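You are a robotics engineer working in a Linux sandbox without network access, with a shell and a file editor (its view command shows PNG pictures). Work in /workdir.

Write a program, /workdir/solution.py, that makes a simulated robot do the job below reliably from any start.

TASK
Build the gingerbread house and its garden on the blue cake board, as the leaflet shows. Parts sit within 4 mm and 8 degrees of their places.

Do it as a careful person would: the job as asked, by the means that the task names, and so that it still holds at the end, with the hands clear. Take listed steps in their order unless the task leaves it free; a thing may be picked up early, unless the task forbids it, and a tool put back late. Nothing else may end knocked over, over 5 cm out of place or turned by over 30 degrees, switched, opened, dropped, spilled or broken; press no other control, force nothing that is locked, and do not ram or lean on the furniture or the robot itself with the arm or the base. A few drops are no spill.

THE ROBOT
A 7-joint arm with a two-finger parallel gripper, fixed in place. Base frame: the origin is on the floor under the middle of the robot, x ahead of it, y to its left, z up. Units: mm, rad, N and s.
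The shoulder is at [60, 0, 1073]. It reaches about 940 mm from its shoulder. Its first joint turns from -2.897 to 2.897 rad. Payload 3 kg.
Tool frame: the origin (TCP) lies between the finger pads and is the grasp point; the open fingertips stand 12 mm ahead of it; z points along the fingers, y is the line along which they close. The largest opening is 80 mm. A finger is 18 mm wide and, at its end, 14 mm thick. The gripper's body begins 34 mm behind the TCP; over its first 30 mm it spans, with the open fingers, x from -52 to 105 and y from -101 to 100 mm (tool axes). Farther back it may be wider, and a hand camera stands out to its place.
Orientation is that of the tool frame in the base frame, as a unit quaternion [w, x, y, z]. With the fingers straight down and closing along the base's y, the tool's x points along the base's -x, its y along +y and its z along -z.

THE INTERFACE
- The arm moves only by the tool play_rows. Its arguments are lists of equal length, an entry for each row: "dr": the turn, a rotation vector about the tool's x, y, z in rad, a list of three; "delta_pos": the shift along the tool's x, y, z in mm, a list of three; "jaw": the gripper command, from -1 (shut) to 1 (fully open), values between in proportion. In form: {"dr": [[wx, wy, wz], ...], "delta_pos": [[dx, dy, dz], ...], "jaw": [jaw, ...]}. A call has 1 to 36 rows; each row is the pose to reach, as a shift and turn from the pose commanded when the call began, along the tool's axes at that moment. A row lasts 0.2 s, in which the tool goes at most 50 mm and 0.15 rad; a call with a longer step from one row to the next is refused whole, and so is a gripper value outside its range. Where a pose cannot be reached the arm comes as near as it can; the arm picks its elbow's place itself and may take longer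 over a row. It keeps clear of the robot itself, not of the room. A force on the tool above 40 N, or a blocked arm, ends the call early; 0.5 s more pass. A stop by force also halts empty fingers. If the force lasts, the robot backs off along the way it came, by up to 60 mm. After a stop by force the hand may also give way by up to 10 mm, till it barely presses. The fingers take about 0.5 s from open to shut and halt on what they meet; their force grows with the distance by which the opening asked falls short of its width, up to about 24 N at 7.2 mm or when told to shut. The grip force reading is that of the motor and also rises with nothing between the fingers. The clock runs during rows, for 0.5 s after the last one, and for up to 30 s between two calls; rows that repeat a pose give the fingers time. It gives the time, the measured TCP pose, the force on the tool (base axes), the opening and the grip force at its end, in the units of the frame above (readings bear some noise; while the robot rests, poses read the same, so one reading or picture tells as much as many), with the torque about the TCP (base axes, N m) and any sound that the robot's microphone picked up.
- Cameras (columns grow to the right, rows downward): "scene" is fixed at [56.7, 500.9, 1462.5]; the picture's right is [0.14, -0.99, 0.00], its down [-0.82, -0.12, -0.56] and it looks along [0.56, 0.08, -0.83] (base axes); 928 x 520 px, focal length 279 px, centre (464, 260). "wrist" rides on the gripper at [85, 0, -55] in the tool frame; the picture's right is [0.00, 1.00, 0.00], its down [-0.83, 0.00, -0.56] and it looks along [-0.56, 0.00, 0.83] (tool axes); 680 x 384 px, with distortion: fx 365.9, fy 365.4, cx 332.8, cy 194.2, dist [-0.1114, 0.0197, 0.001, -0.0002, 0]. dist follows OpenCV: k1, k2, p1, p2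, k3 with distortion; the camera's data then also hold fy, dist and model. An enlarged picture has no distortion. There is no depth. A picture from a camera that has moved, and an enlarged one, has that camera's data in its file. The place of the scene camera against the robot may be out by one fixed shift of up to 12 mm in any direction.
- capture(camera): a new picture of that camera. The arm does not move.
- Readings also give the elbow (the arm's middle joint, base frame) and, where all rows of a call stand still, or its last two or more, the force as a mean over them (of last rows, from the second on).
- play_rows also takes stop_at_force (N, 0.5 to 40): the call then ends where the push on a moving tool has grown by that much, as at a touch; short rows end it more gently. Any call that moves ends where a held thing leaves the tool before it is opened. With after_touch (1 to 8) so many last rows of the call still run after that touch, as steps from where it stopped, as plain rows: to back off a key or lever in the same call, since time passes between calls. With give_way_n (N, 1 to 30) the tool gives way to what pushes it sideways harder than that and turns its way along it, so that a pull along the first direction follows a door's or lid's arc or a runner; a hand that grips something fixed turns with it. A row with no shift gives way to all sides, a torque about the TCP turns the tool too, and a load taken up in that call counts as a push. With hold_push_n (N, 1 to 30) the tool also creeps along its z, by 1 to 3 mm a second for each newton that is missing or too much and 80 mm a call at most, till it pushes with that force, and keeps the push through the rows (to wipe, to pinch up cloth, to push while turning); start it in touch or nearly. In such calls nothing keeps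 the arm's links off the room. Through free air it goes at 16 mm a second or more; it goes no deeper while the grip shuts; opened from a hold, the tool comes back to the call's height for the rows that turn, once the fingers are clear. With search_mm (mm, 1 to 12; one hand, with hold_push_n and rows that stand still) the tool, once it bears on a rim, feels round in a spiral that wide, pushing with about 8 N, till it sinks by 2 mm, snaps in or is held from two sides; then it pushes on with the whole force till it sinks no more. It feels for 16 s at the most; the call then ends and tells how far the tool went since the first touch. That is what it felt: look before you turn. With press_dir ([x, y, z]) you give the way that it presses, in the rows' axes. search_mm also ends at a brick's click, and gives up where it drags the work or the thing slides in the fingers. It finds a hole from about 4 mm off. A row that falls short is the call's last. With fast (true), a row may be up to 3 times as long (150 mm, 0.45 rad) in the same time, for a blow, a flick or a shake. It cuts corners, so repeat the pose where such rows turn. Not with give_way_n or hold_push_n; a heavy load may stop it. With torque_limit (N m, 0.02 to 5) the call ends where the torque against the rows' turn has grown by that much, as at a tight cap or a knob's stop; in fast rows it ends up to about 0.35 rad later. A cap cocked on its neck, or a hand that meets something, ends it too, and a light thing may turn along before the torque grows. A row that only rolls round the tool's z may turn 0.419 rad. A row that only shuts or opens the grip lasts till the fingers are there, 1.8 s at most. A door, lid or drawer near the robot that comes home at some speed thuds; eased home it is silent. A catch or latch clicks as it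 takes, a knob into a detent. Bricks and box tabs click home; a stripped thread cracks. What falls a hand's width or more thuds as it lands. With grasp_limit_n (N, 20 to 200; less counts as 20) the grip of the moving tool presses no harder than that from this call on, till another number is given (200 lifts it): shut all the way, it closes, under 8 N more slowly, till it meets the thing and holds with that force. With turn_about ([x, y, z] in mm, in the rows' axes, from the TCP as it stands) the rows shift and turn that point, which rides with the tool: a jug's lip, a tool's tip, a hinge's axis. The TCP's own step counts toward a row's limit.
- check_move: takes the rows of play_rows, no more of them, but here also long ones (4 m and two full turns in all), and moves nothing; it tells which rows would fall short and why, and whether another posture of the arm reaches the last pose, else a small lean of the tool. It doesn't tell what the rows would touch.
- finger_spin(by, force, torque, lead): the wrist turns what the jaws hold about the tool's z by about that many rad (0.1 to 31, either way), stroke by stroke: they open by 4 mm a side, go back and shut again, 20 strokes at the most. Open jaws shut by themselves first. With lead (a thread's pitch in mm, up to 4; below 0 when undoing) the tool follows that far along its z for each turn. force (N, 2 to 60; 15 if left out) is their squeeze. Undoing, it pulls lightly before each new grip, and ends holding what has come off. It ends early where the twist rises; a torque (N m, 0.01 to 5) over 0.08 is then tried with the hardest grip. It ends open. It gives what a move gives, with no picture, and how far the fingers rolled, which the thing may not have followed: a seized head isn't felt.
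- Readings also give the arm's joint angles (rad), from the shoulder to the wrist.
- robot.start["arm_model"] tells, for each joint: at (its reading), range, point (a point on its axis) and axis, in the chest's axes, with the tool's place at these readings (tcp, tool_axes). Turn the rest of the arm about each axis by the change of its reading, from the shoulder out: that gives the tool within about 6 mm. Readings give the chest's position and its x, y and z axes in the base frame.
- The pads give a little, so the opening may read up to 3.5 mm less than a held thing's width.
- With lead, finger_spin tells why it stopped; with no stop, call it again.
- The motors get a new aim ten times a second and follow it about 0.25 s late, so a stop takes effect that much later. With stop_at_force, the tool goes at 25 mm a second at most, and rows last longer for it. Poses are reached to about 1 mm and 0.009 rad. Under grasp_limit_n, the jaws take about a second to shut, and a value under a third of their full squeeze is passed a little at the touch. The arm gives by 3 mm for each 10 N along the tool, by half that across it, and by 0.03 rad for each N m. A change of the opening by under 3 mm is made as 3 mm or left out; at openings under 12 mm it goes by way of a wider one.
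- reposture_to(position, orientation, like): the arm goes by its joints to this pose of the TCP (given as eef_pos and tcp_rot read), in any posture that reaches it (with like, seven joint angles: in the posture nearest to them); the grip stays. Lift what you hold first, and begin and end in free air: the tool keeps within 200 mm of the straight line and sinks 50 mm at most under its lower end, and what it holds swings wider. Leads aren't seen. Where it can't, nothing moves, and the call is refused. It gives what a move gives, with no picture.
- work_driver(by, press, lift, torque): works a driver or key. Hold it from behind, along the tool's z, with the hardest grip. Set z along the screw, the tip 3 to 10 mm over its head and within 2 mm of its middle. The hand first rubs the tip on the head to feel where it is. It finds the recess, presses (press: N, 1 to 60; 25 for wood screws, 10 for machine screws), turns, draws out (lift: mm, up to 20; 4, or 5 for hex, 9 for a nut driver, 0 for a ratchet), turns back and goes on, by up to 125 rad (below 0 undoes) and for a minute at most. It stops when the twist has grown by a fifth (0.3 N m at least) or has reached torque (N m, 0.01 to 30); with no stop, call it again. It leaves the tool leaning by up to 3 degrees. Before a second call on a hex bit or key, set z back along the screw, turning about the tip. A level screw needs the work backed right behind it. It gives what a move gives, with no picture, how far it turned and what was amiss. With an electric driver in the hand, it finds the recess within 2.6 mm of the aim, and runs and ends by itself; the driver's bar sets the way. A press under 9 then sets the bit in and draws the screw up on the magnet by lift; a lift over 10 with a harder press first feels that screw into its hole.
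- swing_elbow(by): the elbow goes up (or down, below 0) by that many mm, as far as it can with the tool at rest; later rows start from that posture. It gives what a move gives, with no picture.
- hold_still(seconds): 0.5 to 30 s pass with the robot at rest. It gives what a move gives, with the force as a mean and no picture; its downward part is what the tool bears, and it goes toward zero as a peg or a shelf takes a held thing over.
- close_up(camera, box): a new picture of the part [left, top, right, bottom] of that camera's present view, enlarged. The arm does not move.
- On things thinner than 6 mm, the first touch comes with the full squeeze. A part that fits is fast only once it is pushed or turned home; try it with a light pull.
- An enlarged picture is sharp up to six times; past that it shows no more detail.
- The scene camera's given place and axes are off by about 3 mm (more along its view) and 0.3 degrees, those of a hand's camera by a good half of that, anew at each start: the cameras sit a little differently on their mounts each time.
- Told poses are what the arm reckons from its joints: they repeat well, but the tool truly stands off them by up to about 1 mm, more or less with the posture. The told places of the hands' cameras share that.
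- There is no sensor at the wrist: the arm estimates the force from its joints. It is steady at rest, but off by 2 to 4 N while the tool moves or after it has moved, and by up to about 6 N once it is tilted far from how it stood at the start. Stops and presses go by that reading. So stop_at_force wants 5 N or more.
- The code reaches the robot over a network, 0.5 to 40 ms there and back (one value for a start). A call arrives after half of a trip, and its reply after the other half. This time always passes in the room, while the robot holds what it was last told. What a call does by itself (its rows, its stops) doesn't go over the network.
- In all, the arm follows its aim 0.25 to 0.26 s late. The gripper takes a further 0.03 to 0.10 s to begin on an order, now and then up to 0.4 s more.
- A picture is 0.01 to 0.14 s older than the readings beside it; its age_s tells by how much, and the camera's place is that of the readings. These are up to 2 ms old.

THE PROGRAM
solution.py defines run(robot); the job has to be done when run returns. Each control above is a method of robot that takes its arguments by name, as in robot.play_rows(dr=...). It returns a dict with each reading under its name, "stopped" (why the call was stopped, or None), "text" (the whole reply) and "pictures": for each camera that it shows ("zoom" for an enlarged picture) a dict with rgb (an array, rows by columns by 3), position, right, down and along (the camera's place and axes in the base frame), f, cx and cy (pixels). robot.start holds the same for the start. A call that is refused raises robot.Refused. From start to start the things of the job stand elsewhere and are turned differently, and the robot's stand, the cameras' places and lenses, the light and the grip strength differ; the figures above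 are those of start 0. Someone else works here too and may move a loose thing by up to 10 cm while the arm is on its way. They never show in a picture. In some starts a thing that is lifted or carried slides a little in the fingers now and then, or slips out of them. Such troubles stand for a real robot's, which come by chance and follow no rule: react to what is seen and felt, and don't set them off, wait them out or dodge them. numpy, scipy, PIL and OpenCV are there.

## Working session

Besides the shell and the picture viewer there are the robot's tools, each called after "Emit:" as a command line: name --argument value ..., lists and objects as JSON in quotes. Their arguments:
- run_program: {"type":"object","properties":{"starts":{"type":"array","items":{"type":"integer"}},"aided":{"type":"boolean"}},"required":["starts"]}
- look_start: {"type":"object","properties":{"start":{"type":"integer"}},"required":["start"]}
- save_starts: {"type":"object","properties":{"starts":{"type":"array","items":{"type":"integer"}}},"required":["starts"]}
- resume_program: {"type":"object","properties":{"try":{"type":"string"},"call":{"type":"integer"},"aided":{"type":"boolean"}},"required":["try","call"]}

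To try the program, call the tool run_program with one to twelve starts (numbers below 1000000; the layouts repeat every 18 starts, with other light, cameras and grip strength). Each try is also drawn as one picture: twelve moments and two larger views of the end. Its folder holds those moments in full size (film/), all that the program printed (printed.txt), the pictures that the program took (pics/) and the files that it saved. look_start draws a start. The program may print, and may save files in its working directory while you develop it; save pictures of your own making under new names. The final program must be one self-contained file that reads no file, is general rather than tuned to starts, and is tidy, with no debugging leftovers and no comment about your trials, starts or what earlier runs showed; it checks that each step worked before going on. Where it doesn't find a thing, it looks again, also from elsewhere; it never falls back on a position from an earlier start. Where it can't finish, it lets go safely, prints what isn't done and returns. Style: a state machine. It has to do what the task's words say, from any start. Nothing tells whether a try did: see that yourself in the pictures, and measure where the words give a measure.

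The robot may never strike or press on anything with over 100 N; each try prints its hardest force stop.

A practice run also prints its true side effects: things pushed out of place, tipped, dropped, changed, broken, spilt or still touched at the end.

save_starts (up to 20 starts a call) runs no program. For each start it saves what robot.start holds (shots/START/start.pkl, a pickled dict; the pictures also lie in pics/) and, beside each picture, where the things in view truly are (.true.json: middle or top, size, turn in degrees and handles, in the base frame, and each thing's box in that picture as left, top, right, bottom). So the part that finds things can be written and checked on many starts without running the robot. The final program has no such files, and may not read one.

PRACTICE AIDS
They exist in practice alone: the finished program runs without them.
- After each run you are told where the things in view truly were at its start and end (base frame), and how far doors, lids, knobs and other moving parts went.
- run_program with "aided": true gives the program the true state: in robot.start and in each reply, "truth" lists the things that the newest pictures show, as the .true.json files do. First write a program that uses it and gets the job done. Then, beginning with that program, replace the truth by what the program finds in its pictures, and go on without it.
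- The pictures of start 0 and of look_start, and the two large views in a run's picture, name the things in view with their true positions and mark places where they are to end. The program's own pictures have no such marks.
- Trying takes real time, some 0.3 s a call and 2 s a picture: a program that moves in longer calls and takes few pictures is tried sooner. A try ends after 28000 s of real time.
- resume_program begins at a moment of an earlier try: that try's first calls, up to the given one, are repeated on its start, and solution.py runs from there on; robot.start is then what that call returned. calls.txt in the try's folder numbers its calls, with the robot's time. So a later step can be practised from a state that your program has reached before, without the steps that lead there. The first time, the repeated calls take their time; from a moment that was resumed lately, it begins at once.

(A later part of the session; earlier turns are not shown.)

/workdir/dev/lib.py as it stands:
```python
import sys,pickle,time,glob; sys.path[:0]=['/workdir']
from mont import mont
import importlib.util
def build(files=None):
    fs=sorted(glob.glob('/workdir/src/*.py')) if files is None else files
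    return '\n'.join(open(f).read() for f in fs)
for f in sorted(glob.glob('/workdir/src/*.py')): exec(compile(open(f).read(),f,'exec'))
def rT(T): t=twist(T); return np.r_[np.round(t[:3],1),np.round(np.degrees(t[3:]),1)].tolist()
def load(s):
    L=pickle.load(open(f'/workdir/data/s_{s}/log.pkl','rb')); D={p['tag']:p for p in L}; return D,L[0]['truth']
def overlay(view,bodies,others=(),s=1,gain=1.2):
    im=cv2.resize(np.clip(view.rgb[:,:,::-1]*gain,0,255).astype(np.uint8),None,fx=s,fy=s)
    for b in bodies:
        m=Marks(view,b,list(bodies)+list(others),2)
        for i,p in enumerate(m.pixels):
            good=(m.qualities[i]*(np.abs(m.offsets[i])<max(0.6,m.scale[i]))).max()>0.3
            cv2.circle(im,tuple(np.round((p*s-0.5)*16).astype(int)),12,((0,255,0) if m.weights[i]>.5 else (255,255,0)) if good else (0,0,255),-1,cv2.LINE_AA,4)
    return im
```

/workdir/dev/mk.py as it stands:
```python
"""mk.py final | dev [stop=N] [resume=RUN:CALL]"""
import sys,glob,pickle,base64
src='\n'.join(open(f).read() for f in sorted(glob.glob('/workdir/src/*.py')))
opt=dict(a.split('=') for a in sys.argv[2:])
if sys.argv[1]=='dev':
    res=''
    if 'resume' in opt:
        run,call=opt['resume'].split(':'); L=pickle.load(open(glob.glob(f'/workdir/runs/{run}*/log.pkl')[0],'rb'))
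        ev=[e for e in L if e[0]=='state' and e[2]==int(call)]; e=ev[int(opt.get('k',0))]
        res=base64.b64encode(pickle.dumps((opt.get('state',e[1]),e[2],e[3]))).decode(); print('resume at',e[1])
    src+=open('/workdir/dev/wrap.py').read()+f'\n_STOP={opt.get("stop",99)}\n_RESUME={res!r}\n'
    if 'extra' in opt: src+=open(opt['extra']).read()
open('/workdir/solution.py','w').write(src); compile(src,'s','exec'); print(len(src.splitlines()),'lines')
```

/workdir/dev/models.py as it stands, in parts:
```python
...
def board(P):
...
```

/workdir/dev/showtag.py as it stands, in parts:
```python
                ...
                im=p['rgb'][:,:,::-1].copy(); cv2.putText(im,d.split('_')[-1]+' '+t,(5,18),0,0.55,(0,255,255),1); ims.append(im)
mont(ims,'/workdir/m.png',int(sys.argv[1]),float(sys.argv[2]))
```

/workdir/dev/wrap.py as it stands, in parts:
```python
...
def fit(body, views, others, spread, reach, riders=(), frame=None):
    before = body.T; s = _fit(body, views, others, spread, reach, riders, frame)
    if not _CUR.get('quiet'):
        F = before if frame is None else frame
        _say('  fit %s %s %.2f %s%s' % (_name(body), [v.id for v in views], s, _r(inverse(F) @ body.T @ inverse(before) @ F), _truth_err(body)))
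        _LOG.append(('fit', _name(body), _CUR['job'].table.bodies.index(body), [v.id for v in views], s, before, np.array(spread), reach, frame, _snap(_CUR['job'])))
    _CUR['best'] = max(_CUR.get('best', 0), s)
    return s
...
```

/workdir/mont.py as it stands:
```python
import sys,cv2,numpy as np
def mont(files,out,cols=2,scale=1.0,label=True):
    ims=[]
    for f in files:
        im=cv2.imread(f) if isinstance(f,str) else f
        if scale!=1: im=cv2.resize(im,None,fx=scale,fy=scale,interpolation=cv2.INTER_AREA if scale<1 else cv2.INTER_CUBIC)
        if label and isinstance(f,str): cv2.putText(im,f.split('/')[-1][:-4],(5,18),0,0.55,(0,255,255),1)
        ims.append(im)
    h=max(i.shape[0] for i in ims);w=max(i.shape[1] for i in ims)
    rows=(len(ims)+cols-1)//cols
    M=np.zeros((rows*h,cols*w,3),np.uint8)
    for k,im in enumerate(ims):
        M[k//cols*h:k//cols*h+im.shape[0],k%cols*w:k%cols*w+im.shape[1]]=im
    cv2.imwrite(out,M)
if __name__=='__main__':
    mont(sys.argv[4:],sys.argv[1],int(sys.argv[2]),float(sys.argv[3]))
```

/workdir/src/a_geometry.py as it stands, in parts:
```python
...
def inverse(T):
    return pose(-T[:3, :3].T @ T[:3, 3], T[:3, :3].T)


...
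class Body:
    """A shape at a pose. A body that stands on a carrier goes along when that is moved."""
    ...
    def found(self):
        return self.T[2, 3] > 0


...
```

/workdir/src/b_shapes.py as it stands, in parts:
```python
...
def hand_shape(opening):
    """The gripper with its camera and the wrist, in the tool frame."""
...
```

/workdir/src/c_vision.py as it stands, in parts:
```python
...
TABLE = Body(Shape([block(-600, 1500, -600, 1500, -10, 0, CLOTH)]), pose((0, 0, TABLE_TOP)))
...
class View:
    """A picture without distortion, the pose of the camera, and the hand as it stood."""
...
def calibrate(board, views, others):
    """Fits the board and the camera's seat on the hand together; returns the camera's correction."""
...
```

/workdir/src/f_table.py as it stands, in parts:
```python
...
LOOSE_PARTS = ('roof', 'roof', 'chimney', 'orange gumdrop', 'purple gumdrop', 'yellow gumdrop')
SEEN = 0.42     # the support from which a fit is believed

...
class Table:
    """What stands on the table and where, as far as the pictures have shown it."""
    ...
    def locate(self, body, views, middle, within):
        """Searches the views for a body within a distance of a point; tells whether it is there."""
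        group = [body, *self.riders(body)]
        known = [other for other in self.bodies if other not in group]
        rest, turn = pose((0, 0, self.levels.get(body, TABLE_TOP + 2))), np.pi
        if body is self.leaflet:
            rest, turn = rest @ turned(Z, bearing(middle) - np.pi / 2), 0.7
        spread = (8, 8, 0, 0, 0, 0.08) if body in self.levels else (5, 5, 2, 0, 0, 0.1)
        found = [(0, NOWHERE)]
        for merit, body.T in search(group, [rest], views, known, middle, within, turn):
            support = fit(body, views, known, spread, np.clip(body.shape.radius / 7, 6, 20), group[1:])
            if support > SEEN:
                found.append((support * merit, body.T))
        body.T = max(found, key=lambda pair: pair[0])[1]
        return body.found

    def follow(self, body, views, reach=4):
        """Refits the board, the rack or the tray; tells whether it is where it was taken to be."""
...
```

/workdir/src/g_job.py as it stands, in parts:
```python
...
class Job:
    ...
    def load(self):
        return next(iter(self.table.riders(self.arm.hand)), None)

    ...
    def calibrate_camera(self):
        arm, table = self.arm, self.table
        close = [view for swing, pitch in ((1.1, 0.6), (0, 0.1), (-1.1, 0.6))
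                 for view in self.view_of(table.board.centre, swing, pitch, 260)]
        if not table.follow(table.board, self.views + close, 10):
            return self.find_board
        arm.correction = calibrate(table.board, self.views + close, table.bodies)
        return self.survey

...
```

Emit:
run_program --starts '[3]' --aided true

```text
start 3: the program ran to its end; ended at 3 s after 2 calls; force stops 0; side effects: none; picture: runs/011_start3/film.png
truly, at the start (base frame, mm): cake board middle [477.0, 347.0, 754.0], turned -44.0 degrees; gingerbread gable middle [325.0, 592.0, 802.0], turned -44.0 degrees; gingerbread wall middle [233.0, 607.0, 779.0], turned -44.0 degrees; gingerbread roof middle [706.0, 198.0, 757.0], turned -50.0 degrees; dark tree biscuit middle [142.0, 548.0, 785.0], turned -44.0 degrees; pale tree biscuit middle [179.0, 586.0, 789.0], turned -44.0 degrees; fence wafer middle [105.0, 510.0, 767.0], turned -44.0 degrees; candy stick middle [263.0, 431.0, 778.0], turned -44.0 degrees; gingerbread gable middle [333.0, 658.0, 802.0], turned -44.0 degrees; gingerbread wall middle [314.0, 529.0, 779.0], turned -44.0 degrees; gingerbread roof middle [777.0, 114.0, 757.0], turned -50.0 degrees; dark tree biscuit middle [207.0, 485.0, 785.0], turned -44.0 degrees; pale tree biscuit middle [244.0, 523.0, 789.0], turned -44.0 degrees; fence wafer middle [170.0, 447.0, 767.0], turned -44.0 degrees; candy stick middle [300.0, 469.0, 778.0], turned -44.0 degrees; chocolate door middle [226.0, 393.0, 773.0], turned -44.0 degrees
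truly, at the end (base frame, mm): cake board middle [477.0, 347.0, 754.0], turned -44.0 degrees; gingerbread gable middle [325.0, 592.0, 802.0], turned -44.0 degrees; gingerbread wall middle [233.0, 607.0, 779.0], turned -44.0 degrees; gingerbread roof middle [706.0, 198.0, 757.0], turned -50.0 degrees; dark tree biscuit middle [142.0, 548.0, 785.0], turned -44.0 degrees; pale tree biscuit middle [179.0, 586.0, 789.0], turned -44.0 degrees; fence wafer middle [105.0, 510.0, 767.0], turned -44.0 degrees; candy stick middle [263.0, 431.0, 778.0], turned -44.0 degrees; gingerbread gable middle [333.0, 658.0, 802.0], turned -44.0 degrees; gingerbread wall middle [314.0, 529.0, 779.0], turned -44.0 degrees; gingerbread roof middle [777.0, 114.0, 757.0], turned -50.0 degrees; dark tree biscuit middle [207.0, 485.0, 785.0], turned -44.0 degrees; pale tree biscuit middle [244.0, 523.0, 789.0], turned -44.0 degrees; fence wafer middle [170.0, 447.0, 767.0], turned -44.0 degrees; candy stick middle [300.0, 469.0, 778.0], turned -44.0 degrees; chocolate door middle [226.0, 393.0, 773.0], turned -44.0 degrees
Traceback (most recent call last):
  File "solution.py", line 1529, in run
    state = state()
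  File "solution.py", line 1275, in find_board
    guesses = [table.board.centre] * table.board.found
              ~~~~~~~~~~~~~~~~~~~~~^~~~~~~~~~~~~~~~~~~
TypeError: can't multiply sequence by non-int of type 'numpy.bool'

real 3 s, sim 3 s, calls 2
```

```bash
cd /workdir; sed -i 's/        return self.T\[2, 3\] > 0/        return bool(self.T[2, 3] > 0)/' src/a_geometry.py; python3 dev/mk.py dev
```

```text
1538 lines
```

Emit:
run_program --starts '[3]' --aided true

```text
start 3: the program ran to its end; ended at 153 s after 120 calls; force stops 0; side effects: house gable0 is still touched; picture: runs/012_start3/film.png
truly, at the start (base frame, mm): cake board middle [477.0, 347.0, 754.0], turned -44.0 degrees; gingerbread gable middle [325.0, 592.0, 802.0], turned -44.0 degrees; gingerbread wall middle [233.0, 607.0, 779.0], turned -44.0 degrees; gingerbread roof middle [706.0, 198.0, 757.0], turned -50.0 degrees; dark tree biscuit middle [142.0, 548.0, 785.0], turned -44.0 degrees; pale tree biscuit middle [179.0, 586.0, 789.0], turned -44.0 degrees; fence wafer middle [105.0, 510.0, 767.0], turned -44.0 degrees; candy stick middle [263.0, 431.0, 778.0], turned -44.0 degrees; gingerbread gable middle [333.0, 658.0, 802.0], turned -44.0 degrees; gingerbread wall middle [314.0, 529.0, 779.0], turned -44.0 degrees; gingerbread roof middle [777.0, 114.0, 757.0], turned -50.0 degrees; dark tree biscuit middle [207.0, 485.0, 785.0], turned -44.0 degrees; pale tree biscuit middle [244.0, 523.0, 789.0], turned -44.0 degrees; fence wafer middle [170.0, 447.0, 767.0], turned -44.0 degrees; candy stick middle [300.0, 469.0, 778.0], turned -44.0 degrees; chocolate door middle [226.0, 393.0, 773.0], turned -44.0 degrees
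truly, at the end (base frame, mm): cake board middle [477.0, 347.0, 754.0], turned -44.0 degrees; gingerbread gable middle [473.0, 346.0, 813.0], turned -44.0 degrees; gingerbread wall middle [233.0, 607.0, 779.0], turned -44.0 degrees; gingerbread roof middle [706.0, 198.0, 757.0], turned -50.0 degrees; dark tree biscuit middle [142.0, 548.0, 785.0], turned -44.0 degrees; pale tree biscuit middle [179.0, 586.0, 789.0], turned -44.0 degrees; fence wafer middle [105.0, 510.0, 767.0], turned -44.0 degrees; candy stick middle [263.0, 431.0, 778.0], turned -44.0 degrees; gingerbread gable middle [333.0, 658.0, 802.0], turned -44.0 degrees; gingerbread wall middle [313.0, 529.0, 779.0], turned -44.0 degrees; gingerbread roof middle [777.0, 114.0, 757.0], turned -50.0 degrees; dark tree biscuit middle [207.0, 485.0, 785.0], turned -44.0 degrees; pale tree biscuit middle [244.0, 523.0, 789.0], turned -44.0 degrees; fence wafer middle [170.0, 447.0, 767.0], turned -44.0 degrees; candy stick middle [299.0, 469.0, 778.0], turned -44.0 degrees; chocolate door middle [226.0, 393.0, 773.0], turned -44.0 degrees
Not done: gable, gable, wall, wall, door, roof, roof, chimney, dark tree, dark tree, pale tree, pale tree, orange gumdrop, purple gumdrop, yellow gumdrop, fence, fence, candy stick, candy stick
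real 165 s, sim 153 s, calls 120
```

```bash
cd /workdir; head -85 runs/012_start3/trace.txt | cut -c1-150
```

```text
FIND_BOARD @0 t0 real0 
  locate board [1] True 0.59 [480.3 350.2 750.0|0.0 0.0 -43.8]  err[3.3, 3.2, -1.6] 0 t0
   #2 play n5 d[-0.0, -0.2, -96.5] f[-1.2, -0.3, -0.7] w79.9 g0 
   #4 play n19 d[-338.3, -207.1, 9.0] f[-1.8, 0.4, 1.6] w79.9 g0 
  locate board [5] True 0.70 [479.1 346.7 750.0|0.0 -0.0 -44.2]  err[2.1, -0.3, -1.6] -0 t0
FIND_LEAFLET @5 t7 real7 
   #7 play n13 d[13.2, -1.9, -28.7] f[-0.8, -1.2, -1.3] w79.9 g0 
  locate leaflet [5, 8] True 0.71 [591.1 495.6 740.0|-0.0 -0.0 -43.2] 
CALIBRATE_CAMERA @8 t12 real12 
   #10 play n22 d[30.6, -55.3, 215.3] f[0.0, -1.2, 0.8] w79.9 g0 
   #13 play n23 d[-71.9, -20.2, -9.6] f[-1.8, -0.1, 0.0] w79.9 g0 
   #16 play n23 d[39.6, 54.9, 32.7] f[-2.1, 0.2, -0.2] w79.9 g0 
  fit board [5, 11, 14, 17] 0.60 [-0.6 -0.9 3.4|-0.0 0.1 -0.1] err[1.0, -0.5, 1.8] -0 t0
SURVEY @17 t30 real23 
   #19 play n18 d[-219.0, -263.3, -176.5] f[-1.5, 1.1, -0.3] w79.9 g0 
   #22 play n23 d[284.7, 428.2, 73.4] f[-1.9, -0.2, -0.4] w79.9 g0 
  locate rack [5, 20, 23] True 0.64 [225.2 391.7 750.0|0.0 0.0 -44.5] 
  locate roof [5, 20, 23] True 0.67 [704.4 196.5 747.5|0.0 0.0 -50.0]  err[-1.6, -1.5, 3.5] -0 t0
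  locate roof [5, 20, 23] True 0.65 [774.2 112.4 748.1|0.0 0.0 -50.0]  err[-2.8, -1.6, 4.1] -0 t0
  locate chimney [5, 20, 23] True 0.61 [605.6 41.7 748.6|-0.0 0.0 -102.9] 
  locate orange gumdrop [5, 20, 23] True 0.94 [635.7 130.6 747.6|-0.0 -0.0 116.4] 
  locate purple gumdrop [5, 20, 23] True 0.94 [703.7 59.7 748.5|0.0 -0.0 -143.6] 
  locate yellow gumdrop [5, 20, 23] True 0.87 [545.3 119.0 747.4|0.0 0.0 -108.0] 
  locate tray [5, 20, 23] True 0.44 [679.5 104.1 740.0|-0.0 -0.0 130.0] 
CHOOSE @23 t40 real48 
APPROACH @24 t40 real56 gable grip [0.0 0.0 87.0|0.0 0.0 180.0] open 21/21 drop 0.0 try 0
   #25 play n3 d[0.0, 0.0, 0.0] f[-1.8, -0.3, -0.4] w21.2 g0 
   #27 play n20 d[-220.7, -93.5, 131.7] f[-2.2, -1.6, 1.3] w21.2 g0 
  fit rack [28] 0.71 [0.2 -0.0 1.6|-0.1 0.0 0.0]
  fit gable [28] 0.91 [0.2 -0.1 -0.0|-0.1 0.0 0.0] err[0.5, -1.5, 1.4] -0 t0
GRASP @28 t66 real60 
   #29 play n2 d[1.4, -0.3, 27.6] f[-1.1, 0.3, 1.3] w21.2 g0 
  fit gable [28, 30] 0.94 [0.1 0.0 0.1|0.0 0.1 -0.0] err[0.6, -1.6, 1.5] -0 t0
   #31 play n2 d[0.2, -0.6, 0.1] f[-1.5, 0.0, -0.1] w21.2 g0 
   #32 play n2 d[0.1, 0.4, -0.0] f[-0.9, -0.9, 0.6] w21.2 g0 
   #33 play n2 d[-0.1, 0.2, -0.1] f[-0.4, -0.7, -0.9] w21.2 g0 
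   #34 play n14 d[0.1, 0.1, 40.2] f[0.1, -0.4, 0.7] w21.2 g0 
   #35 play n2 d[-0.0, -0.7, -0.3] f[-1.1, -1.8, 0.6] w21.2 g0 
   #36 play n2 d[-0.4, 0.4, -0.2] f[-0.7, -1.5, 0.3] w21.2 g0 
   #37 play n2 d[-0.2, 0.4, -0.1] f[-0.7, -0.4, 0.7] w21.2 g0 
   #38 play n3 d[0.0, 0.0, 0.0] f[-0.6, -0.6, 0.9] w5.9 g14 
LIFT @38 t78 real68 
   #39 play n6 d[-0.1, 0.1, -16.0] f[-0.9, -0.6, -2.0] w5.9 g14 
   #40 play n2 d[-0.2, 0.1, -25.0] f[-2.3, 0.0, -1.7] w5.9 g14 
CARRY @40 t81 real71 
   #42 play n15 d[278.6, 69.1, 0.5] f[-1.0, 0.2, -0.3] w5.9 g14 
  fit board [43] 0.56 [-0.8 -1.7 1.4|-0.0 0.0 0.0] err[-1.9, -0.9, -0.2] -0 t0
  fit gable [43] 0.81 [0.4 0.3 0.5|0.1 -0.3 -0.0] err[0.2, -1.4, 0.6] -0 t0
INSERT @43 t84 real76 
   #44 play n7 d[-0.5, 1.0, 24.2] f[-0.5, -0.3, 2.6] w5.9 g15 
  fit board [45] 0.52 [-0.2 0.1 1.7|-0.0 0.0 0.0] err[-2.0, -0.7, 0.1] -0 t0
  fit gable [45] 0.77 [-0.1 -0.5 0.3|-0.1 -0.2 0.1] err[1.1, -1.5, 0.8] 0 t0
   #46 play n2 d[-1.0, 1.1, 0.1] f[0.1, -1.8, 3.5] w5.9 g14 
   #47 play n2 d[0.1, -0.3, 0.5] f[-0.4, -2.1, 4.2] w5.9 g14 
   #48 play n11 d[-0.2, 0.0, 16.4] f[-0.6, -1.2, 1.8] w5.9 g14 stopped in row 3: the force on the tool changed by as much as was asked; the commanded 
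   #49 play n1 d[-0.2, 0.6, -0.8] f[0.3, 0.7, -1.6] w5.9 g14 
  fit board [50] 0.53 [0.4 -0.2 1.6|0.0 0.0 0.0] err[-1.9, -1.1, 0.0] -0 t0
  fit gable [50] 0.72 [-0.4 -0.3 0.1|-0.0 -0.3 -0.0] err[1.0, -1.4, -0.3] -0 t1
   #51 play n2 d[1.3, -0.3, 0.1] f[-0.3, 0.6, -1.4] w5.9 g14 
   #52 play n2 d[0.4, -0.3, 0.3] f[-1.0, -0.2, -1.5] w5.9 g14 
   #53 play n2 d[-0.8, -0.1, -0.1] f[0.5, -0.2, -0.4] w5.9 g14 
   #54 play n11 d[-0.1, 0.3, 15.8] f[-0.8, -1.2, -1.2] w5.9 g14 stopped in row 5: the force on the tool changed by as much as was asked; the commanded
   #55 play n1 d[-0.2, 0.8, -1.5] f[-1.1, -0.3, -0.6] w5.9 g14 
  fit board [56] 0.53 [-0.2 0.3 1.6|0.0 0.0 0.1] err[-1.8, -0.7, -0.0] -0 t0
  fit gable [56] 0.68 [-0.4 -0.2 0.1|0.1 -0.2 -0.1] err[0.7, -1.8, -0.2] -0 t1
   #57 play n2 d[1.0, -1.0, 0.2] f[-1.8, -1.3, -0.5] w5.9 g14 
   #58 play n11 d[0.2, -0.2, 16.0] f[-1.4, 0.3, 0.7] w5.9 g14 stopped in row 4: the force on the tool changed by as much as was asked; the commanded p
   #59 play n1 d[-1.1, 0.6, -1.6] f[-0.2, -0.8, 0.3] w5.9 g15 
  fit board [60] 0.50 [-1.0 -0.1 1.1|-0.0 0.0 0.5] err[-2.6, -0.1, -0.5] 0 t0
  fit gable [60] 0.70 [0.0 0.2 0.2|0.0 -0.1 -0.0] err[0.6, -1.8, 0.1] 0 t2
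   #61 play n2 d[-1.5, -0.9, -0.0] f[0.5, -0.7, -0.3] w5.9 g15 
   #62 play n2 d[0.1, 0.0, 0.1] f[-0.5, -1.0, 0.1] w5.9 g14 
   #63 play n2 d[0.0, -0.0, 0.1] f[-0.8, 1.0, 0.2] w5.9 g15 
   #64 play n11 d[0.0, 0.0, 15.9] f[-0.9, -0.3, -0.7] w5.9 g14 stopped in row 4: the force on the tool changed by as much as was asked; the commanded 
   #65 play n1 d[0.6, 0.6, -1.6] f[-0.6, 0.3, -1.7] w5.9 g14 
  fit board [66] 0.49 [0.3 0.2 1.1|-0.0 0.0 -0.1] err[-2.3, -0.2, -0.5] 0 t0
  fit gable [66] 0.73 [-0.1 -0.1 0.2|-0.1 -0.1 0.1] err[1.6, -1.7, -0.6] 0 t1
   #67 play n2 d[1.5, 0.3, 0.4] f[-1.5, 0.7, -0.3] w5.9 g14 
   #68 play n2 d[-0.6, 0.1, -0.5] f[0.1, 0.3, -0.5] w5.9 g14 
   #69 play n11 d[0.1, -0.3, 16.3] f[0.7, -0.8, 1.1] w5.9 g14 stopped in row 5: the force on the tool changed by as much as was asked; the commanded p
   #70 play n1 d[-0.1, -0.3, -1.3] f[0.0, -0.4, -0.5] w5.9 g14 
  fit board [71] 0.49 [-0.2 0.2 0.9|-0.0 0.0 0.0] err[-2.2, 0.1, -0.6] 0 t0
  fit gable [71] 0.74 [-0.1 -0.2 0.2|-0.0 -0.2 -0.0] err[0.7, -1.2, -1.0] 0 t2
   #72 play n2 d[0.3, -0.8, -1.0] f[-0.9, -0.6, -1.2] w5.9 g14 
   #73 play n2 d[0.4, -0.7, 0.3] f[-1.0, -0.1, -0.9] w5.9 g14 
```

```bash
cd /workdir; export OMP_NUM_THREADS=1; cat > dev/rep.py <<'E'
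from lib import *
import json,os
from PIL import Image
class Run:
    def __init__(s,run):
        s.dir=glob.glob(f'/workdir/runs/{run}*')[0] if not os.path.isdir(run) else run
        s.L=pickle.load(open(s.dir+'/log.pkl','rb')); s.V={e[1]:e for e in s.L if e[0]=='view'}; s.C={e[1]:e for e in s.L if e[0]=='call'}
        s.F=[e for e in s.L if e[0]=='fit']; s.S=[e for e in s.L if e[0]=='state']
        s.files=dict(zip(sorted(s.V),sorted(glob.glob(s.dir+'/pics/*_zoom.png'),key=lambda f:int(os.path.basename(f).split('_')[0]))[-len(s.V):]))
    def view(s,i):
        e=s.V[i]; f=s.files[i]; p=json.load(open(f[:-3]+'json')); p['rgb']=np.array(Image.open(f).convert('RGB'))
        v=View(p,Body(hand_shape(round(e[6])),e[5]),gains=e[7]); v.T=e[2]; v.id=i; return v
    def table(s,snap,hand=None):
        t=Table(); B=t.bodies
        for b,(local,c,T) in zip(B,snap):
            if c is None or c<0: b.carrier,b.local=None,T
            else: b.carrier,b.local=B[c],local
        return t
    def after(s,i):
        f=[e for e in s.F if max(e[3])==i or i in e[3][-2:]]
        return s.table(f[-1][9] if f else s.V[i][9])
if __name__=='__main__':
    # rep.py RUN cols scale ids... (prefix r = raw)
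    r=Run(sys.argv[1]); ims=[]
    for a in sys.argv[4:]:
        i=int(a.lstrip('r')); v=r.view(i); t=r.after(i)
        im=np.clip(v.rgb[:,:,::-1]*1.2,0,255).astype(np.uint8) if a[0]=='r' else overlay(v,[b for b in t.bodies[1:] if b.found],[TABLE])
        cv2.putText(im,str(i),(5,18),0,0.55,(0,255,255),1); ims.append(im)
    mont(ims,'/workdir/m.png',int(sys.argv[2]),float(sys.argv[3]))
E
python3 - <<'E'
p='/workdir/src/g_job.py'; s=open(p).read()
s=s.replace("""        if not table.follow(table.board, self.views + close, 10):
            return self.find_board
        arm.correction = calibrate(table.board, self.views + close, table.bodies)
""","""        if fit(table.board, self.views + close, table.bodies, FLAT, 10) < 0.6 * SEEN:
            return self.find_board
        arm.correction = calibrate(table.board, self.views + close, table.bodies)
""")
open(p,'w').write(s)
p='/workdir/src/f_table.py'; s=open(p).read()
s=s.replace("spread = (8, 8, 0, 0, 0, 0.08) if","spread = FLAT if").replace("SEEN = 0.42 ","FLAT = (8, 8, 0, 0, 0, 0.08)\nSEEN = 0.42 ")
open(p,'w').write(s)
E
cat > /tmp/a.py <<'E'
import sys; sys.path[:0]=['/workdir/dev']
from rep import *
r=Run('012'); vs=[r.view(i) for i in (5,11,14,17)]; t=r.table(r.V[11][9])
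print(fit(t.board,vs,t.bodies,FLAT,10)); c=calibrate(t.board,vs,t.bodies); print(rT(c),rT(t.board.T), rT(pickle.load(open('/tmp/sv3.pkl','rb'))[0]))
for i in (43,45,50):
    v=r.view(i); v.T=v.told@c; t2=r.table(r.V[i][9]); t2.board.T=t.board.T
    print(fit(t2.board,[v],t2.bodies,(2,2,.5,.001,.001,.01),4),rT(inverse(t.board.T)@t2.board.T))
E
python3 /tmp/a.py; python3 dev/rep.py 012 2 1 28 30 43 45
```

```text
0.46686152855809054
[1.4, -2.6, 2.3, -0.1, -0.0, -0.0] [476.7, 346.5, 750.0, 0.0, -0.0, -44.2] [1.1, -2.8, 2.5, -0.1, 0.0, -0.1]
0.7569960224530363 [0.1, -0.1, 0.4, -0.0, 0.0, 0.0]
0.7793438683100747 [0.3, 0.0, 0.6, -0.0, 0.0, 0.0]
0.771562679267834 [0.6, -0.1, 0.5, -0.0, 0.0, 0.0]
```

View /workdir/m.png

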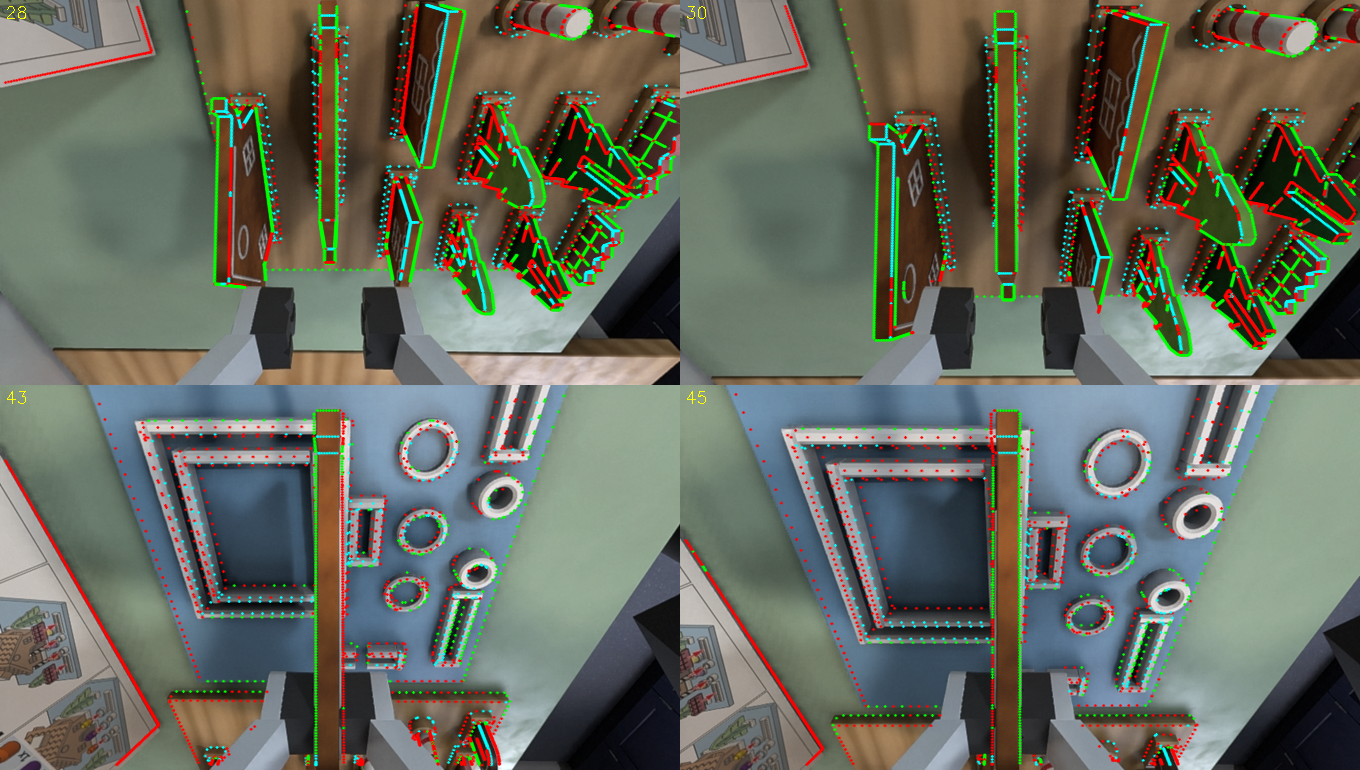

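```bash
cd /workdir; python3 dev/mk.py dev
```

```text
1539 lines
```

Emit:
run_program --starts '[3]' --aided true

```text
start 3: the program ran to its end; ended at 331 s after 275 calls; force stops 0; side effects: house door is still touched; picture: runs/013_start3/film.png
truly, at the start (base frame, mm): cake board middle [477.0, 347.0, 754.0], turned -44.0 degrees; gingerbread gable middle [325.0, 592.0, 802.0], turned -44.0 degrees; gingerbread wall middle [233.0, 607.0, 779.0], turned -44.0 degrees; gingerbread roof middle [706.0, 198.0, 757.0], turned -50.0 degrees; dark tree biscuit middle [142.0, 548.0, 785.0], turned -44.0 degrees; pale tree biscuit middle [179.0, 586.0, 789.0], turned -44.0 degrees; fence wafer middle [105.0, 510.0, 767.0], turned -44.0 degrees; candy stick middle [263.0, 431.0, 778.0], turned -44.0 degrees; gingerbread gable middle [333.0, 658.0, 802.0], turned -44.0 degrees; gingerbread wall middle [314.0, 529.0, 779.0], turned -44.0 degrees; gingerbread roof middle [777.0, 114.0, 757.0], turned -50.0 degrees; dark tree biscuit middle [207.0, 485.0, 785.0], turned -44.0 degrees; pale tree biscuit middle [244.0, 523.0, 789.0], turned -44.0 degrees; fence wafer middle [170.0, 447.0, 767.0], turned -44.0 degrees; candy stick middle [300.0, 469.0, 778.0], turned -44.0 degrees; chocolate door middle [226.0, 393.0, 773.0], turned -44.0 degrees
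truly, at the end (base frame, mm): cake board middle [477.0, 347.0, 754.0], turned -44.0 degrees; gingerbread gable middle [476.0, 347.0, 806.0], turned -44.0 degrees; gingerbread wall middle [542.0, 341.0, 783.0], turned -134.0 degrees; gingerbread roof middle [706.0, 198.0, 757.0], turned -50.0 degrees; dark tree biscuit middle [142.0, 548.0, 785.0], turned -44.0 degrees; pale tree biscuit middle [179.0, 586.0, 789.0], turned -44.0 degrees; fence wafer middle [105.0, 510.0, 767.0], turned -44.0 degrees; candy stick middle [262.0, 430.0, 778.0], turned -44.0 degrees; gingerbread gable middle [534.0, 406.0, 806.0], turned -44.0 degrees; gingerbread wall middle [468.0, 412.0, 783.0], turned -134.0 degrees; gingerbread roof middle [777.0, 114.0, 757.0], turned -50.0 degrees; dark tree biscuit middle [207.0, 485.0, 785.0], turned -44.0 degrees; pale tree biscuit middle [243.0, 523.0, 789.0], turned -44.0 degrees; fence wafer middle [170.0, 447.0, 767.0], turned -44.0 degrees; candy stick middle [299.0, 468.0, 778.0], turned -44.0 degrees; chocolate door middle [462.0, 333.0, 786.0], turned 136.0 degrees
Not done: door, roof, roof, chimney, dark tree, dark tree, pale tree, pale tree, orange gumdrop, purple gumdrop, yellow gumdrop, fence, fence, candy stick, candy stick
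real 361 s, sim 331 s, calls 275
```

```bash
cd /workdir; sed -i 's/^    _say(.   #%d %s n%d/&/' dev/wrap.py; cat > dev/tr.sh <<'E'
#!/bin/bash
# tr.sh RUN FROM TO : trace without settle rows
awk -v a=$2 -v b=$3 '{ if (match($0,/[@#][0-9]+/)) c=substr($0,RSTART+1,RLENGTH-1)+0; if (c>=a && c<=b) print }' /workdir/runs/$1*/trace.txt | grep -v -E "play n[12] .* g[0-9]+ $" | sed -e 's/: the force on the tool changed.*//' -e 's/, /,/g' -e 's/-0\.0/0/g' -e 's/\b0\.0/0/g'| cut -c1-140
E
chmod +x dev/tr.sh; dev/tr.sh 013 24 215
```

```text
APPROACH @24 t41 real59 gable grip [0 0 87.0|0 0 180.0] open 21/21 drop 0 try 0
   #25 play n3 d[0,0,0] f[-1.5,-0.7,-0.4] w21.2 g0 
   #27 play n20 d[-217.9,-91.2,133.8] f[-1.4,0.4,0.6] w21.2 g0 
  fit rack [28] 0.70 [-0.5 1.2 -1.4|-0.1 0 0]
  fit gable [28] 0.93 [0.1 0 0|0 0 0] err[0.3,-1.4,-1.7] -0 t0
GRASP @28 t68 real64 
   #29 play n3 d[0.5,-1.6,30.3] f[0,-0.6,0.5] w21.2 g0 
  fit gable [28,30] 0.95 [0.3 0.1 -0.1|0 0 0] err[0.6,-1.6,-1.7] -0 t0
   #34 play n14 d[0,-0.2,40.4] f[-3.1,-1.4,0.6] w21.2 g0 
   #36 play n3 d[0,0,0] f[-1.4,-1.6,-0.3] w5.9 g14 
LIFT @36 t78 real71 
   #37 play n6 d[0,0,-16.0] f[-0.7,-0.6,-1.4] w5.8 g14 
CARRY @38 t81 real75 
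   #40 play n15 d[278.1,69.1,3.3] f[-1.1,0.1,0.2] w5.8 g14 
  fit board [41] 0.77 [0.3 0 0.2|0 0 0] err[-0.1,-0.7,-1.4] -0 t0
  fit gable [41] 0.67 [0.1 -0.4 0.1|-0.2 0.1 0.1] err[1.3,-1.3,-2.6] -0 t0
INSERT @41 t85 real80 
   #42 play n6 d[0.7,1.3,22.2] f[-1.1,0.1,-0.4] w5.8 g14 
  fit board [43] 0.76 [0.1 0 0.6|0 0 0] err[-0.1,-0.8,-0.9] -0 t0
  fit gable [43] 0.65 [-0.1 0 0.1|-0.1 -0.1 0.1] err[0.7,-1.4,-2.2] -0 t0
   #47 play n12 d[0,0.1,16.6] f[-0.3,0.7,-0.8] w5.8 g13 stopped in row 5
  fit board [49] 0.78 [-0.2 0.4 0.7|0 0 0] err[0,-0.4,-0.8] -0 t0
  fit gable [49] 0.66 [-0.2 -0.3 0.1|-0.1 -0.1 0] err[1.6,-1.2,-2.5] -0 t0
   #53 play n12 d[-0.6,0.3,16.7] f[-1.4,-0.3,0.2] w5.8 g14 stopped in row 6
  fit board [55] 0.77 [0.3 -0.2 0.6|0 0 0] err[0.1,-0.7,-0.9] -0 t0
  fit gable [55] 0.67 [0.1 0.1 0.1|0 0 0] err[1.7,-0.7,-3.0] -0 t0
   #59 play n11 d[-0.2,0,16.4] f[0,-0.2,0.1] w5.8 g14 stopped in row 11
RELEASE @59 t103 real103 gable off [0.8 0.5 0.9|-0.4 0 0.1]
   #60 play n3 d[0,0,0] f[-0.5,0.4,-0.8] w20.9 g0 
   #61 play n10 d[0.2,0.1,-37.1] f[-0.6,-0.2,-0.4] w20.9 g0 
   #62 play n3 d[0.2,0.1,-32.9] f[-0.9,-2.4,-0.5] w20.9 g0 
CHECK @62 t108 real106 gable off [0 0 0|0 0 0]
  fit board [63] 0.75 [-0.4 -0.2 -0.2|0 0 0] err[-0.4,-0.6,-1.8] -0 t0
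  fit gable [63] 0.93 [0.4 0.5 -5.7|-0.2 0.1 0] err[0.5,-1.3,-9.8] -0 t0
CHOOSE @63 t108 real107 
APPROACH @64 t108 real107 gable grip [0 0 87.0|0 0 180.0] open 21/21 drop 0 try 0
   #65 play n3 d[0,0,0] f[-0.9,-2.4,-0.3] w20.9 g0 
   #67 play n17 d[-319.0,-125.5,2.3] f[-1.1,0.5,0.3] w20.9 g0 
  fit rack [68] 0.77 [-0.1 0.1 -1.5|0 0 0]
  fit gable [68] 0.98 [0.3 -0.3 0|-0.1 0 -0.1] err[0.7,-1.6,-1.7] -0 t0
GRASP @68 t113 real111 
   #69 play n3 d[0,1.1,31.2] f[-1.6,-0.2,-0.4] w20.9 g0 
  fit gable [68,70] 0.96 [-0.1 0.1 -0.1|0 0 0] err[0.7,-1.4,-1.8] -0 t0
   #73 play n14 d[0.4,0,40.2] f[-1.1,-0.9,0.7] w20.9 g0 
   #77 play n3 d[0,0,0] f[-1.0,-1.2,0.9] w5.9 g21 
LIFT @77 t124 real118 
   #78 play n6 d[0,0.1,-16.0] f[-1.2,0.1,-0.7] w6.1 g14 
CARRY @79 t127 real122 
   #81 play n16 d[318.2,38.1,2.9] f[-1.7,0.6,-0.5] w6.1 g15 
  fit board [82] 0.56 [0 -0.5 0.5|0 0 -0.1] err[-0.7,-0.9,-1.0] -0 t0
  fit gable [82] 0.76 [0.2 -0.1 0.2|-0.1 0.1 0.1] err[1.1,-1.3,-1.7] -0 t0
INSERT @82 t131 real127 
   #83 play n5 d[0.2,0.7,19.7] f[-0.4,-0.5,-1.0] w6.1 g15 
  fit board [84] 0.56 [0.1 -0.2 0.7|0 0 0] err[-0.8,-1.1,-0.9] -0 t0
  fit gable [84] 0.75 [0.1 -0.2 0.2|0 0 -0.1] err[0.5,-1.5,-2.9] -0 t0
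   #87 play n12 d[0.2,0,16.6] f[-0.7,-0.9,2.1] w6.1 g14 stopped in row 12
RELEASE @87 t138 real136 gable off [0.2 0.4 1.0|-0.1 0.3 -0.2]
   #88 play n3 d[0,0,0] f[-0.7,-0.8,1.8] w21.1 g0 
   #89 play n10 d[-0.1,0,-37.1] f[-1.2,-0.9,-0.8] w21.1 g0 
   #90 play n3 d[-0.1,0,-32.9] f[-1.6,0.5,0.4] w21.1 g0 
CHECK @90 t143 real140 gable off [0 0 0|0 0 0]
  fit board [91] 0.66 [-0.1 0.3 0.2|0 0 0] err[-0.6,-0.9,-1.4] -0 t0
  fit gable [91] 0.96 [0 -0.1 -3.8|-0.1 -0.3 -0.2] err[-0.2,-0.7,-7.6] -1 t0
CHOOSE @91 t143 real141 
APPROACH @92 t143 real141 wall grip [0 0 50.0|0 0 180.0] open 21/21 drop 0 try 0
   #93 play n3 d[0,0,0] f[-1.7,0.1,0.3] w21.1 g0 
   #95 play n14 d[-242.7,65.3,40.4] f[-0.8,-1.1,-0.1] w21.1 g0 
  fit rack [96,97] 0.73 [0.5 -0.1 -1.7|-0.1 0 0]
  fit wall [96,97] 0.81 [0 0.2 0|0.2 0 -0.1] err[0.2,-1.6,-2.2] -1 t0
GRASP @97 t148 real145 
   #98 play n3 d[0.4,0.3,40.1] f[-1.6,-0.4,-0.5] w21.1 g0 
  fit wall [96,97,99] 0.83 [-0.2 0 -0.1|0 0 0.1] err[0.1,-1.5,-2.4] -0 t0
   #103 play n11 d[-0.8,0.5,31.1] f[-0.6,0.9,0.7] w21.1 g0 
   #107 play n3 d[0,0,0] f[0.9,0.2,-0.6] w6.1 g14 
LIFT @107 t160 real153 
   #108 play n6 d[0,-0.1,-16.0] f[-0.9,0,-0.6] w6.3 g14 
CARRY @109 t162 real157 
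   #111 play n22 d[191.3,-25.6,-53.5] f[-1.3,0.5,-0.4] w6.1 g14 
  fit board [112,113] 0.60 [0.1 0 0.4|0 0 0.1] err[-0.5,-0.9,-1.2] -0 t0
  fit wall [112,113] 0.86 [-0.3 0.1 0.4|-0.1 -0.3 0] err[-0.7,-1.1,-2.3] -0 t0
INSERT @113 t167 real164 
   #114 play n6 d[0.8,0.1,21.6] f[0,0.6,0.4] w6.1 g13 
  fit board [115,116] 0.54 [0.9 0.2 0.6|0 0 -0.1] err[0.3,-1.4,-1.0] -0 t0
  fit wall [115,116] 0.93 [-0.6 -0.1 0.6|-0.2 -0.1 0] err[-0.8,-0.2,-3.5] -0 t0
   #118 play n5 d[0,0.4,7.1] f[-1.7,0,-0.5] w6.1 g13 
   #119 play n13 d[-1.0,0.2,48.2] f[-1.4,-0.2,-0.1] w6.1 g14 
  fit board [120] 0.63 [-1.1 -0.3 0.9|0 0 0.1] err[-0.7,-0.9,-0.7] -0 t0
  fit wall [120] 0.80 [0 0.1 0.3|0 -0.1 0.2] err[-0.7,-0.7,-3.7] 0 t1
   #124 play n11 d[-0.8,0.1,15.3] f[-0.7,-1.5,-0.1] w6.1 g14 stopped in row 11
RELEASE @124 t181 real182 wall off [-0.5 0.3 -0.2|0.2 -0.1 -0.1]
   #125 play n3 d[0,0,0] f[-0.5,-1.3,-1.0] w21.2 g0 
   #126 play n7 d[0.3,-0.2,-27.3] f[0.1,0.2,-0.7] w21.2 g0 
   #127 play n3 d[0.5,-0.4,-42.7] f[-1.2,-0.5,-1.1] w21.2 g0 
CHECK @127 t185 real186 wall off [0 0 0|0 0 0]
  fit board [128,129] 0.61 [0.6 0 0.2|0 0 0] err[-0.3,-1.3,-1.3] -0 t0
  fit wall [128,129] 0.90 [-0.6 0 -2.8|-0.2 0.1 -0.3] err[-0.8,-0.7,-6.9] -0 t0
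CHOOSE @129 t185 real187 
APPROACH @130 t185 real187 wall grip [0 0 50.0|0 0 180.0] open 21/21 drop 0 try 0
   #131 play n3 d[0,0,0] f[-1.1,-0.6,-1.1] w21.2 g0 
   #133 play n22 d[23.0,303.5,1.8] f[-1.3,-1.0,-0.8] w21.2 g0 
  fit rack [134,135] 0.79 [-0.3 -0.7 -1.5|-0.1 0 -0.1]
  fit wall [134,135] 0.83 [0.1 0.1 0|0.1 0 -0.1] err[0.9,-1.5,-2.1] -1 t0
GRASP @135 t192 real192 
   #136 play n3 d[0.3,-0.2,40.4] f[-1.1,-0.9,0.7] w21.2 g0 
  fit wall [134,135,137] 0.85 [-0.1 -0.1 0|0 0 0] err[0.8,-1.5,-2.1] -1 t0
   #138 play n11 d[0,0.3,30.7] f[-1.6,-0.3,1.3] w21.2 g0 
   #139 play n3 d[0,0,0] f[-1.4,0.1,1.3] w6.1 g15 
LIFT @139 t198 real198 
   #140 play n6 d[0,-0.1,-16.0] f[-0.5,0.6,-1.8] w6.1 g14 
CARRY @141 t201 real202 
   #143 play n25 d[406.8,-27.7,-53.6] f[-1.9,0,0.5] w6.1 g15 
  fit board [144,145] 0.53 [-1.4 0.7 -0.1|0 0 -0.1] err[-0.8,0.1,-1.6] -0 t0
  fit wall [144,145] 0.74 [0 -0.1 0.6|0.1 -0.2 -0.1] err[-0.6,-0.6,-2.7] -0 t0
INSERT @145 t206 real211 
   #146 play n6 d[0,0.8,21.8] f[-0.3,-0.5,-0.1] w6.1 g15 
  fit board [147,148] 0.50 [0.1 -0.4 0.2|0 0 -0.1] err[-1.0,-0.2,-1.4] -0 t0
  fit wall [147,148] 0.75 [-0.1 0 0.4|-0.1 -0.1 0] err[-0.7,-0.9,-3.3] -0 t1
   #151 play n5 d[-0.5,0,7.1] f[-1.8,0,0.2] w6.1 g15 
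   #152 play n12 d[0,-0.3,47.9] f[-1.6,0.3,0.7] w6.1 g15 
  fit board [153] 0.64 [0 0.1 0.4|0 0 0] err[-0.9,-0.1,-1.2] -0 t0
  fit wall [153] 0.57 [-0.1 -0.2 0|0 0.1 0] err[-1.1,-1.7,-3.4] -0 t0
   #156 play n12 d[0.2,-0.2,16.5] f[-1.0,-0.5,0.8] w6.1 g14 stopped in row 12
RELEASE @156 t220 real229 wall off [0 -0.1 0.8|-0.1 0.1 0]
   #157 play n3 d[0,0,0] f[-1.0,-0.6,0.8] w21.1 g0 
   #158 play n7 d[0,0,-27.3] f[-1.1,-1.6,-0.9] w21.1 g0 
   #159 play n3 d[0.1,0,-42.7] f[-2.2,0.3,0.6] w21.1 g0 
CHECK @159 t225 real232 wall off [0 0 0|0 0 0]
  fit board [160,161] 0.56 [-0.3 1.2 0.1|-0.1 -0.1 0.7] err[-0.2,1.0,-1.4] 0 t0
  fit wall [160,161] 0.83 [0.2 -0.1 -1.8|0.1 0.8 -0.6] err[-0.2,0.3,-6.0] -0 t0
CHOOSE @161 t225 real233 
   short row 8 (row 8: joint 7 at its end (1 is at the shoulder); short by 72.0 mm and 017 rad; another posture of the arm reaches the last 
   short row 8 (row 8: joint 7 at its end (1 is at the shoulder); short by 72.0 mm and 017 rad; another posture of the arm reaches the last 
APPROACH @164 t225 real236 door grip [0 5.1 35.8|-17.3 17.3 88.8] open 44/44 drop 0 try 0
   #165 play n3 d[0,0,0] f[-0.8,-1.2,-0.2] w43.0 g0 
   #167 play n18 d[179.2,262.2,17.6] f[-2.3,-0.4,1.0] w43.0 g0 
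  fit rack [168,169] 0.74 [-0.1 -0.8 -0.6|0 0 0.1]
  fit door [168,169] 0.72 [0.1 -0.2 0|-0.2 0 0] err[-1.9,-1.5,-0.7] -0 t0
GRASP @169 t231 real240 
   #170 play n3 d[-12.2,-0.9,34.1] f[-1.7,-0.4,1.1] w43.0 g0 
  fit door [168,169,171,172] 0.78 [0 -0.1 0.2|-0.1 0 -0.2] err[-1.9,-1.5,-0.5] -1 t0
   #176 play n12 d[-13.2,-0.1,30.4] f[-1.9,0.3,1.7] w43.0 g0 
   #177 play n3 d[0,0,0] f[-1.7,0.4,1.5] w29.2 g15 
LIFT @177 t240 real246 
   #178 play n6 d[6.1,0,-14.8] f[-1.5,-1.2,0.2] w29.2 g14 
CARRY @179 t242 real249 
   #181 play n24 d[-54.7,-104.7,-18.7] f[-1.2,-1.2,-0.3] w29.2 g15 
   #182 play n24 d[104.6,-56.6,3.0] f[-0.6,-1.6,-1.4] w29.2 g14 
  fit board [183,184] 0.49 [0.9 0.7 1.4|0 0 -0.4] err[0.8,0.9,-0.2] 0 t0
  fit door [183,184] 0.22 [0.2 0.1 0.4|0 -0.1 0] err[1.9,1.6,-0.9] -1 t1
INSERT @184 t253 real261 
   #185 play n6 d[-7.7,1.6,19.6] f[-0.9,-1.2,-1.0] w29.2 g14 
  fit board [186,187] 0.31 [-2.0 0.6 0.2|0 0 0.5] err[-0.2,2.7,-1.4] 1 t0
   #189 play n9 d[-4.7,-0.3,12.4] f[-0.4,-1.2,0.4] w29.2 g14 stopped in row 7
   #190 play n3 d[3.1,-0.2,-7.8] f[-0.4,-1.1,-1.4] w29.2 g14 
  fit board [191,192] 0.31 [-2.2 0.4 0|0 0 0.4] err[-0.5,2.7,-1.6] 0 t0
   #196 play n10 d[-5.1,-0.1,12.6] f[-0.4,-0.1,0.2] w29.2 g15 stopped in row 8
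   #197 play n3 d[3.2,0.3,-7.8] f[0.2,-0.4,-1.7] w29.2 g15 
  fit board [198,199] 0.30 [2.0 0.5 -0.1|0 0 -0.2] err[2.7,-0.1,-1.7] -0 t0
   #201 play n9 d[-4.6,0.3,12.1] f[-2.0,-0.4,0.6] w29.2 g14 stopped in row 8
   #202 play n3 d[3.2,0.5,-7.8] f[-1.3,-0.1,-1.0] w29.2 g15 
  fit board [203,204] 0.30 [-2.2 0.7 0.1|0 0 0.5] err[-0.3,2.9,-1.5] 1 t0
   #208 play n10 d[-4.6,-0.1,13.0] f[-0.7,-0.1,-1.1] w29.2 g14 stopped in row 10
   #209 play n3 d[3.5,-0.6,-7.9] f[-0.4,0.8,-2.2] w29.2 g15 
  fit board [210,211] 0.38 [0.8 0 1.2|0 0 -0.4] err[1.4,0.4,-0.4] -0 t0
   #215 play n9 d[-4.6,-0.2,12.3] f[-0.7,-1.4,0.1] w29.2 g14 stopped in row 4
```

```bash
cd /workdir; export OMP_NUM_THREADS=1; python3 dev/rep.py 013 2 1 63 r63 128 129 186 187
```

```text
(no output)
```

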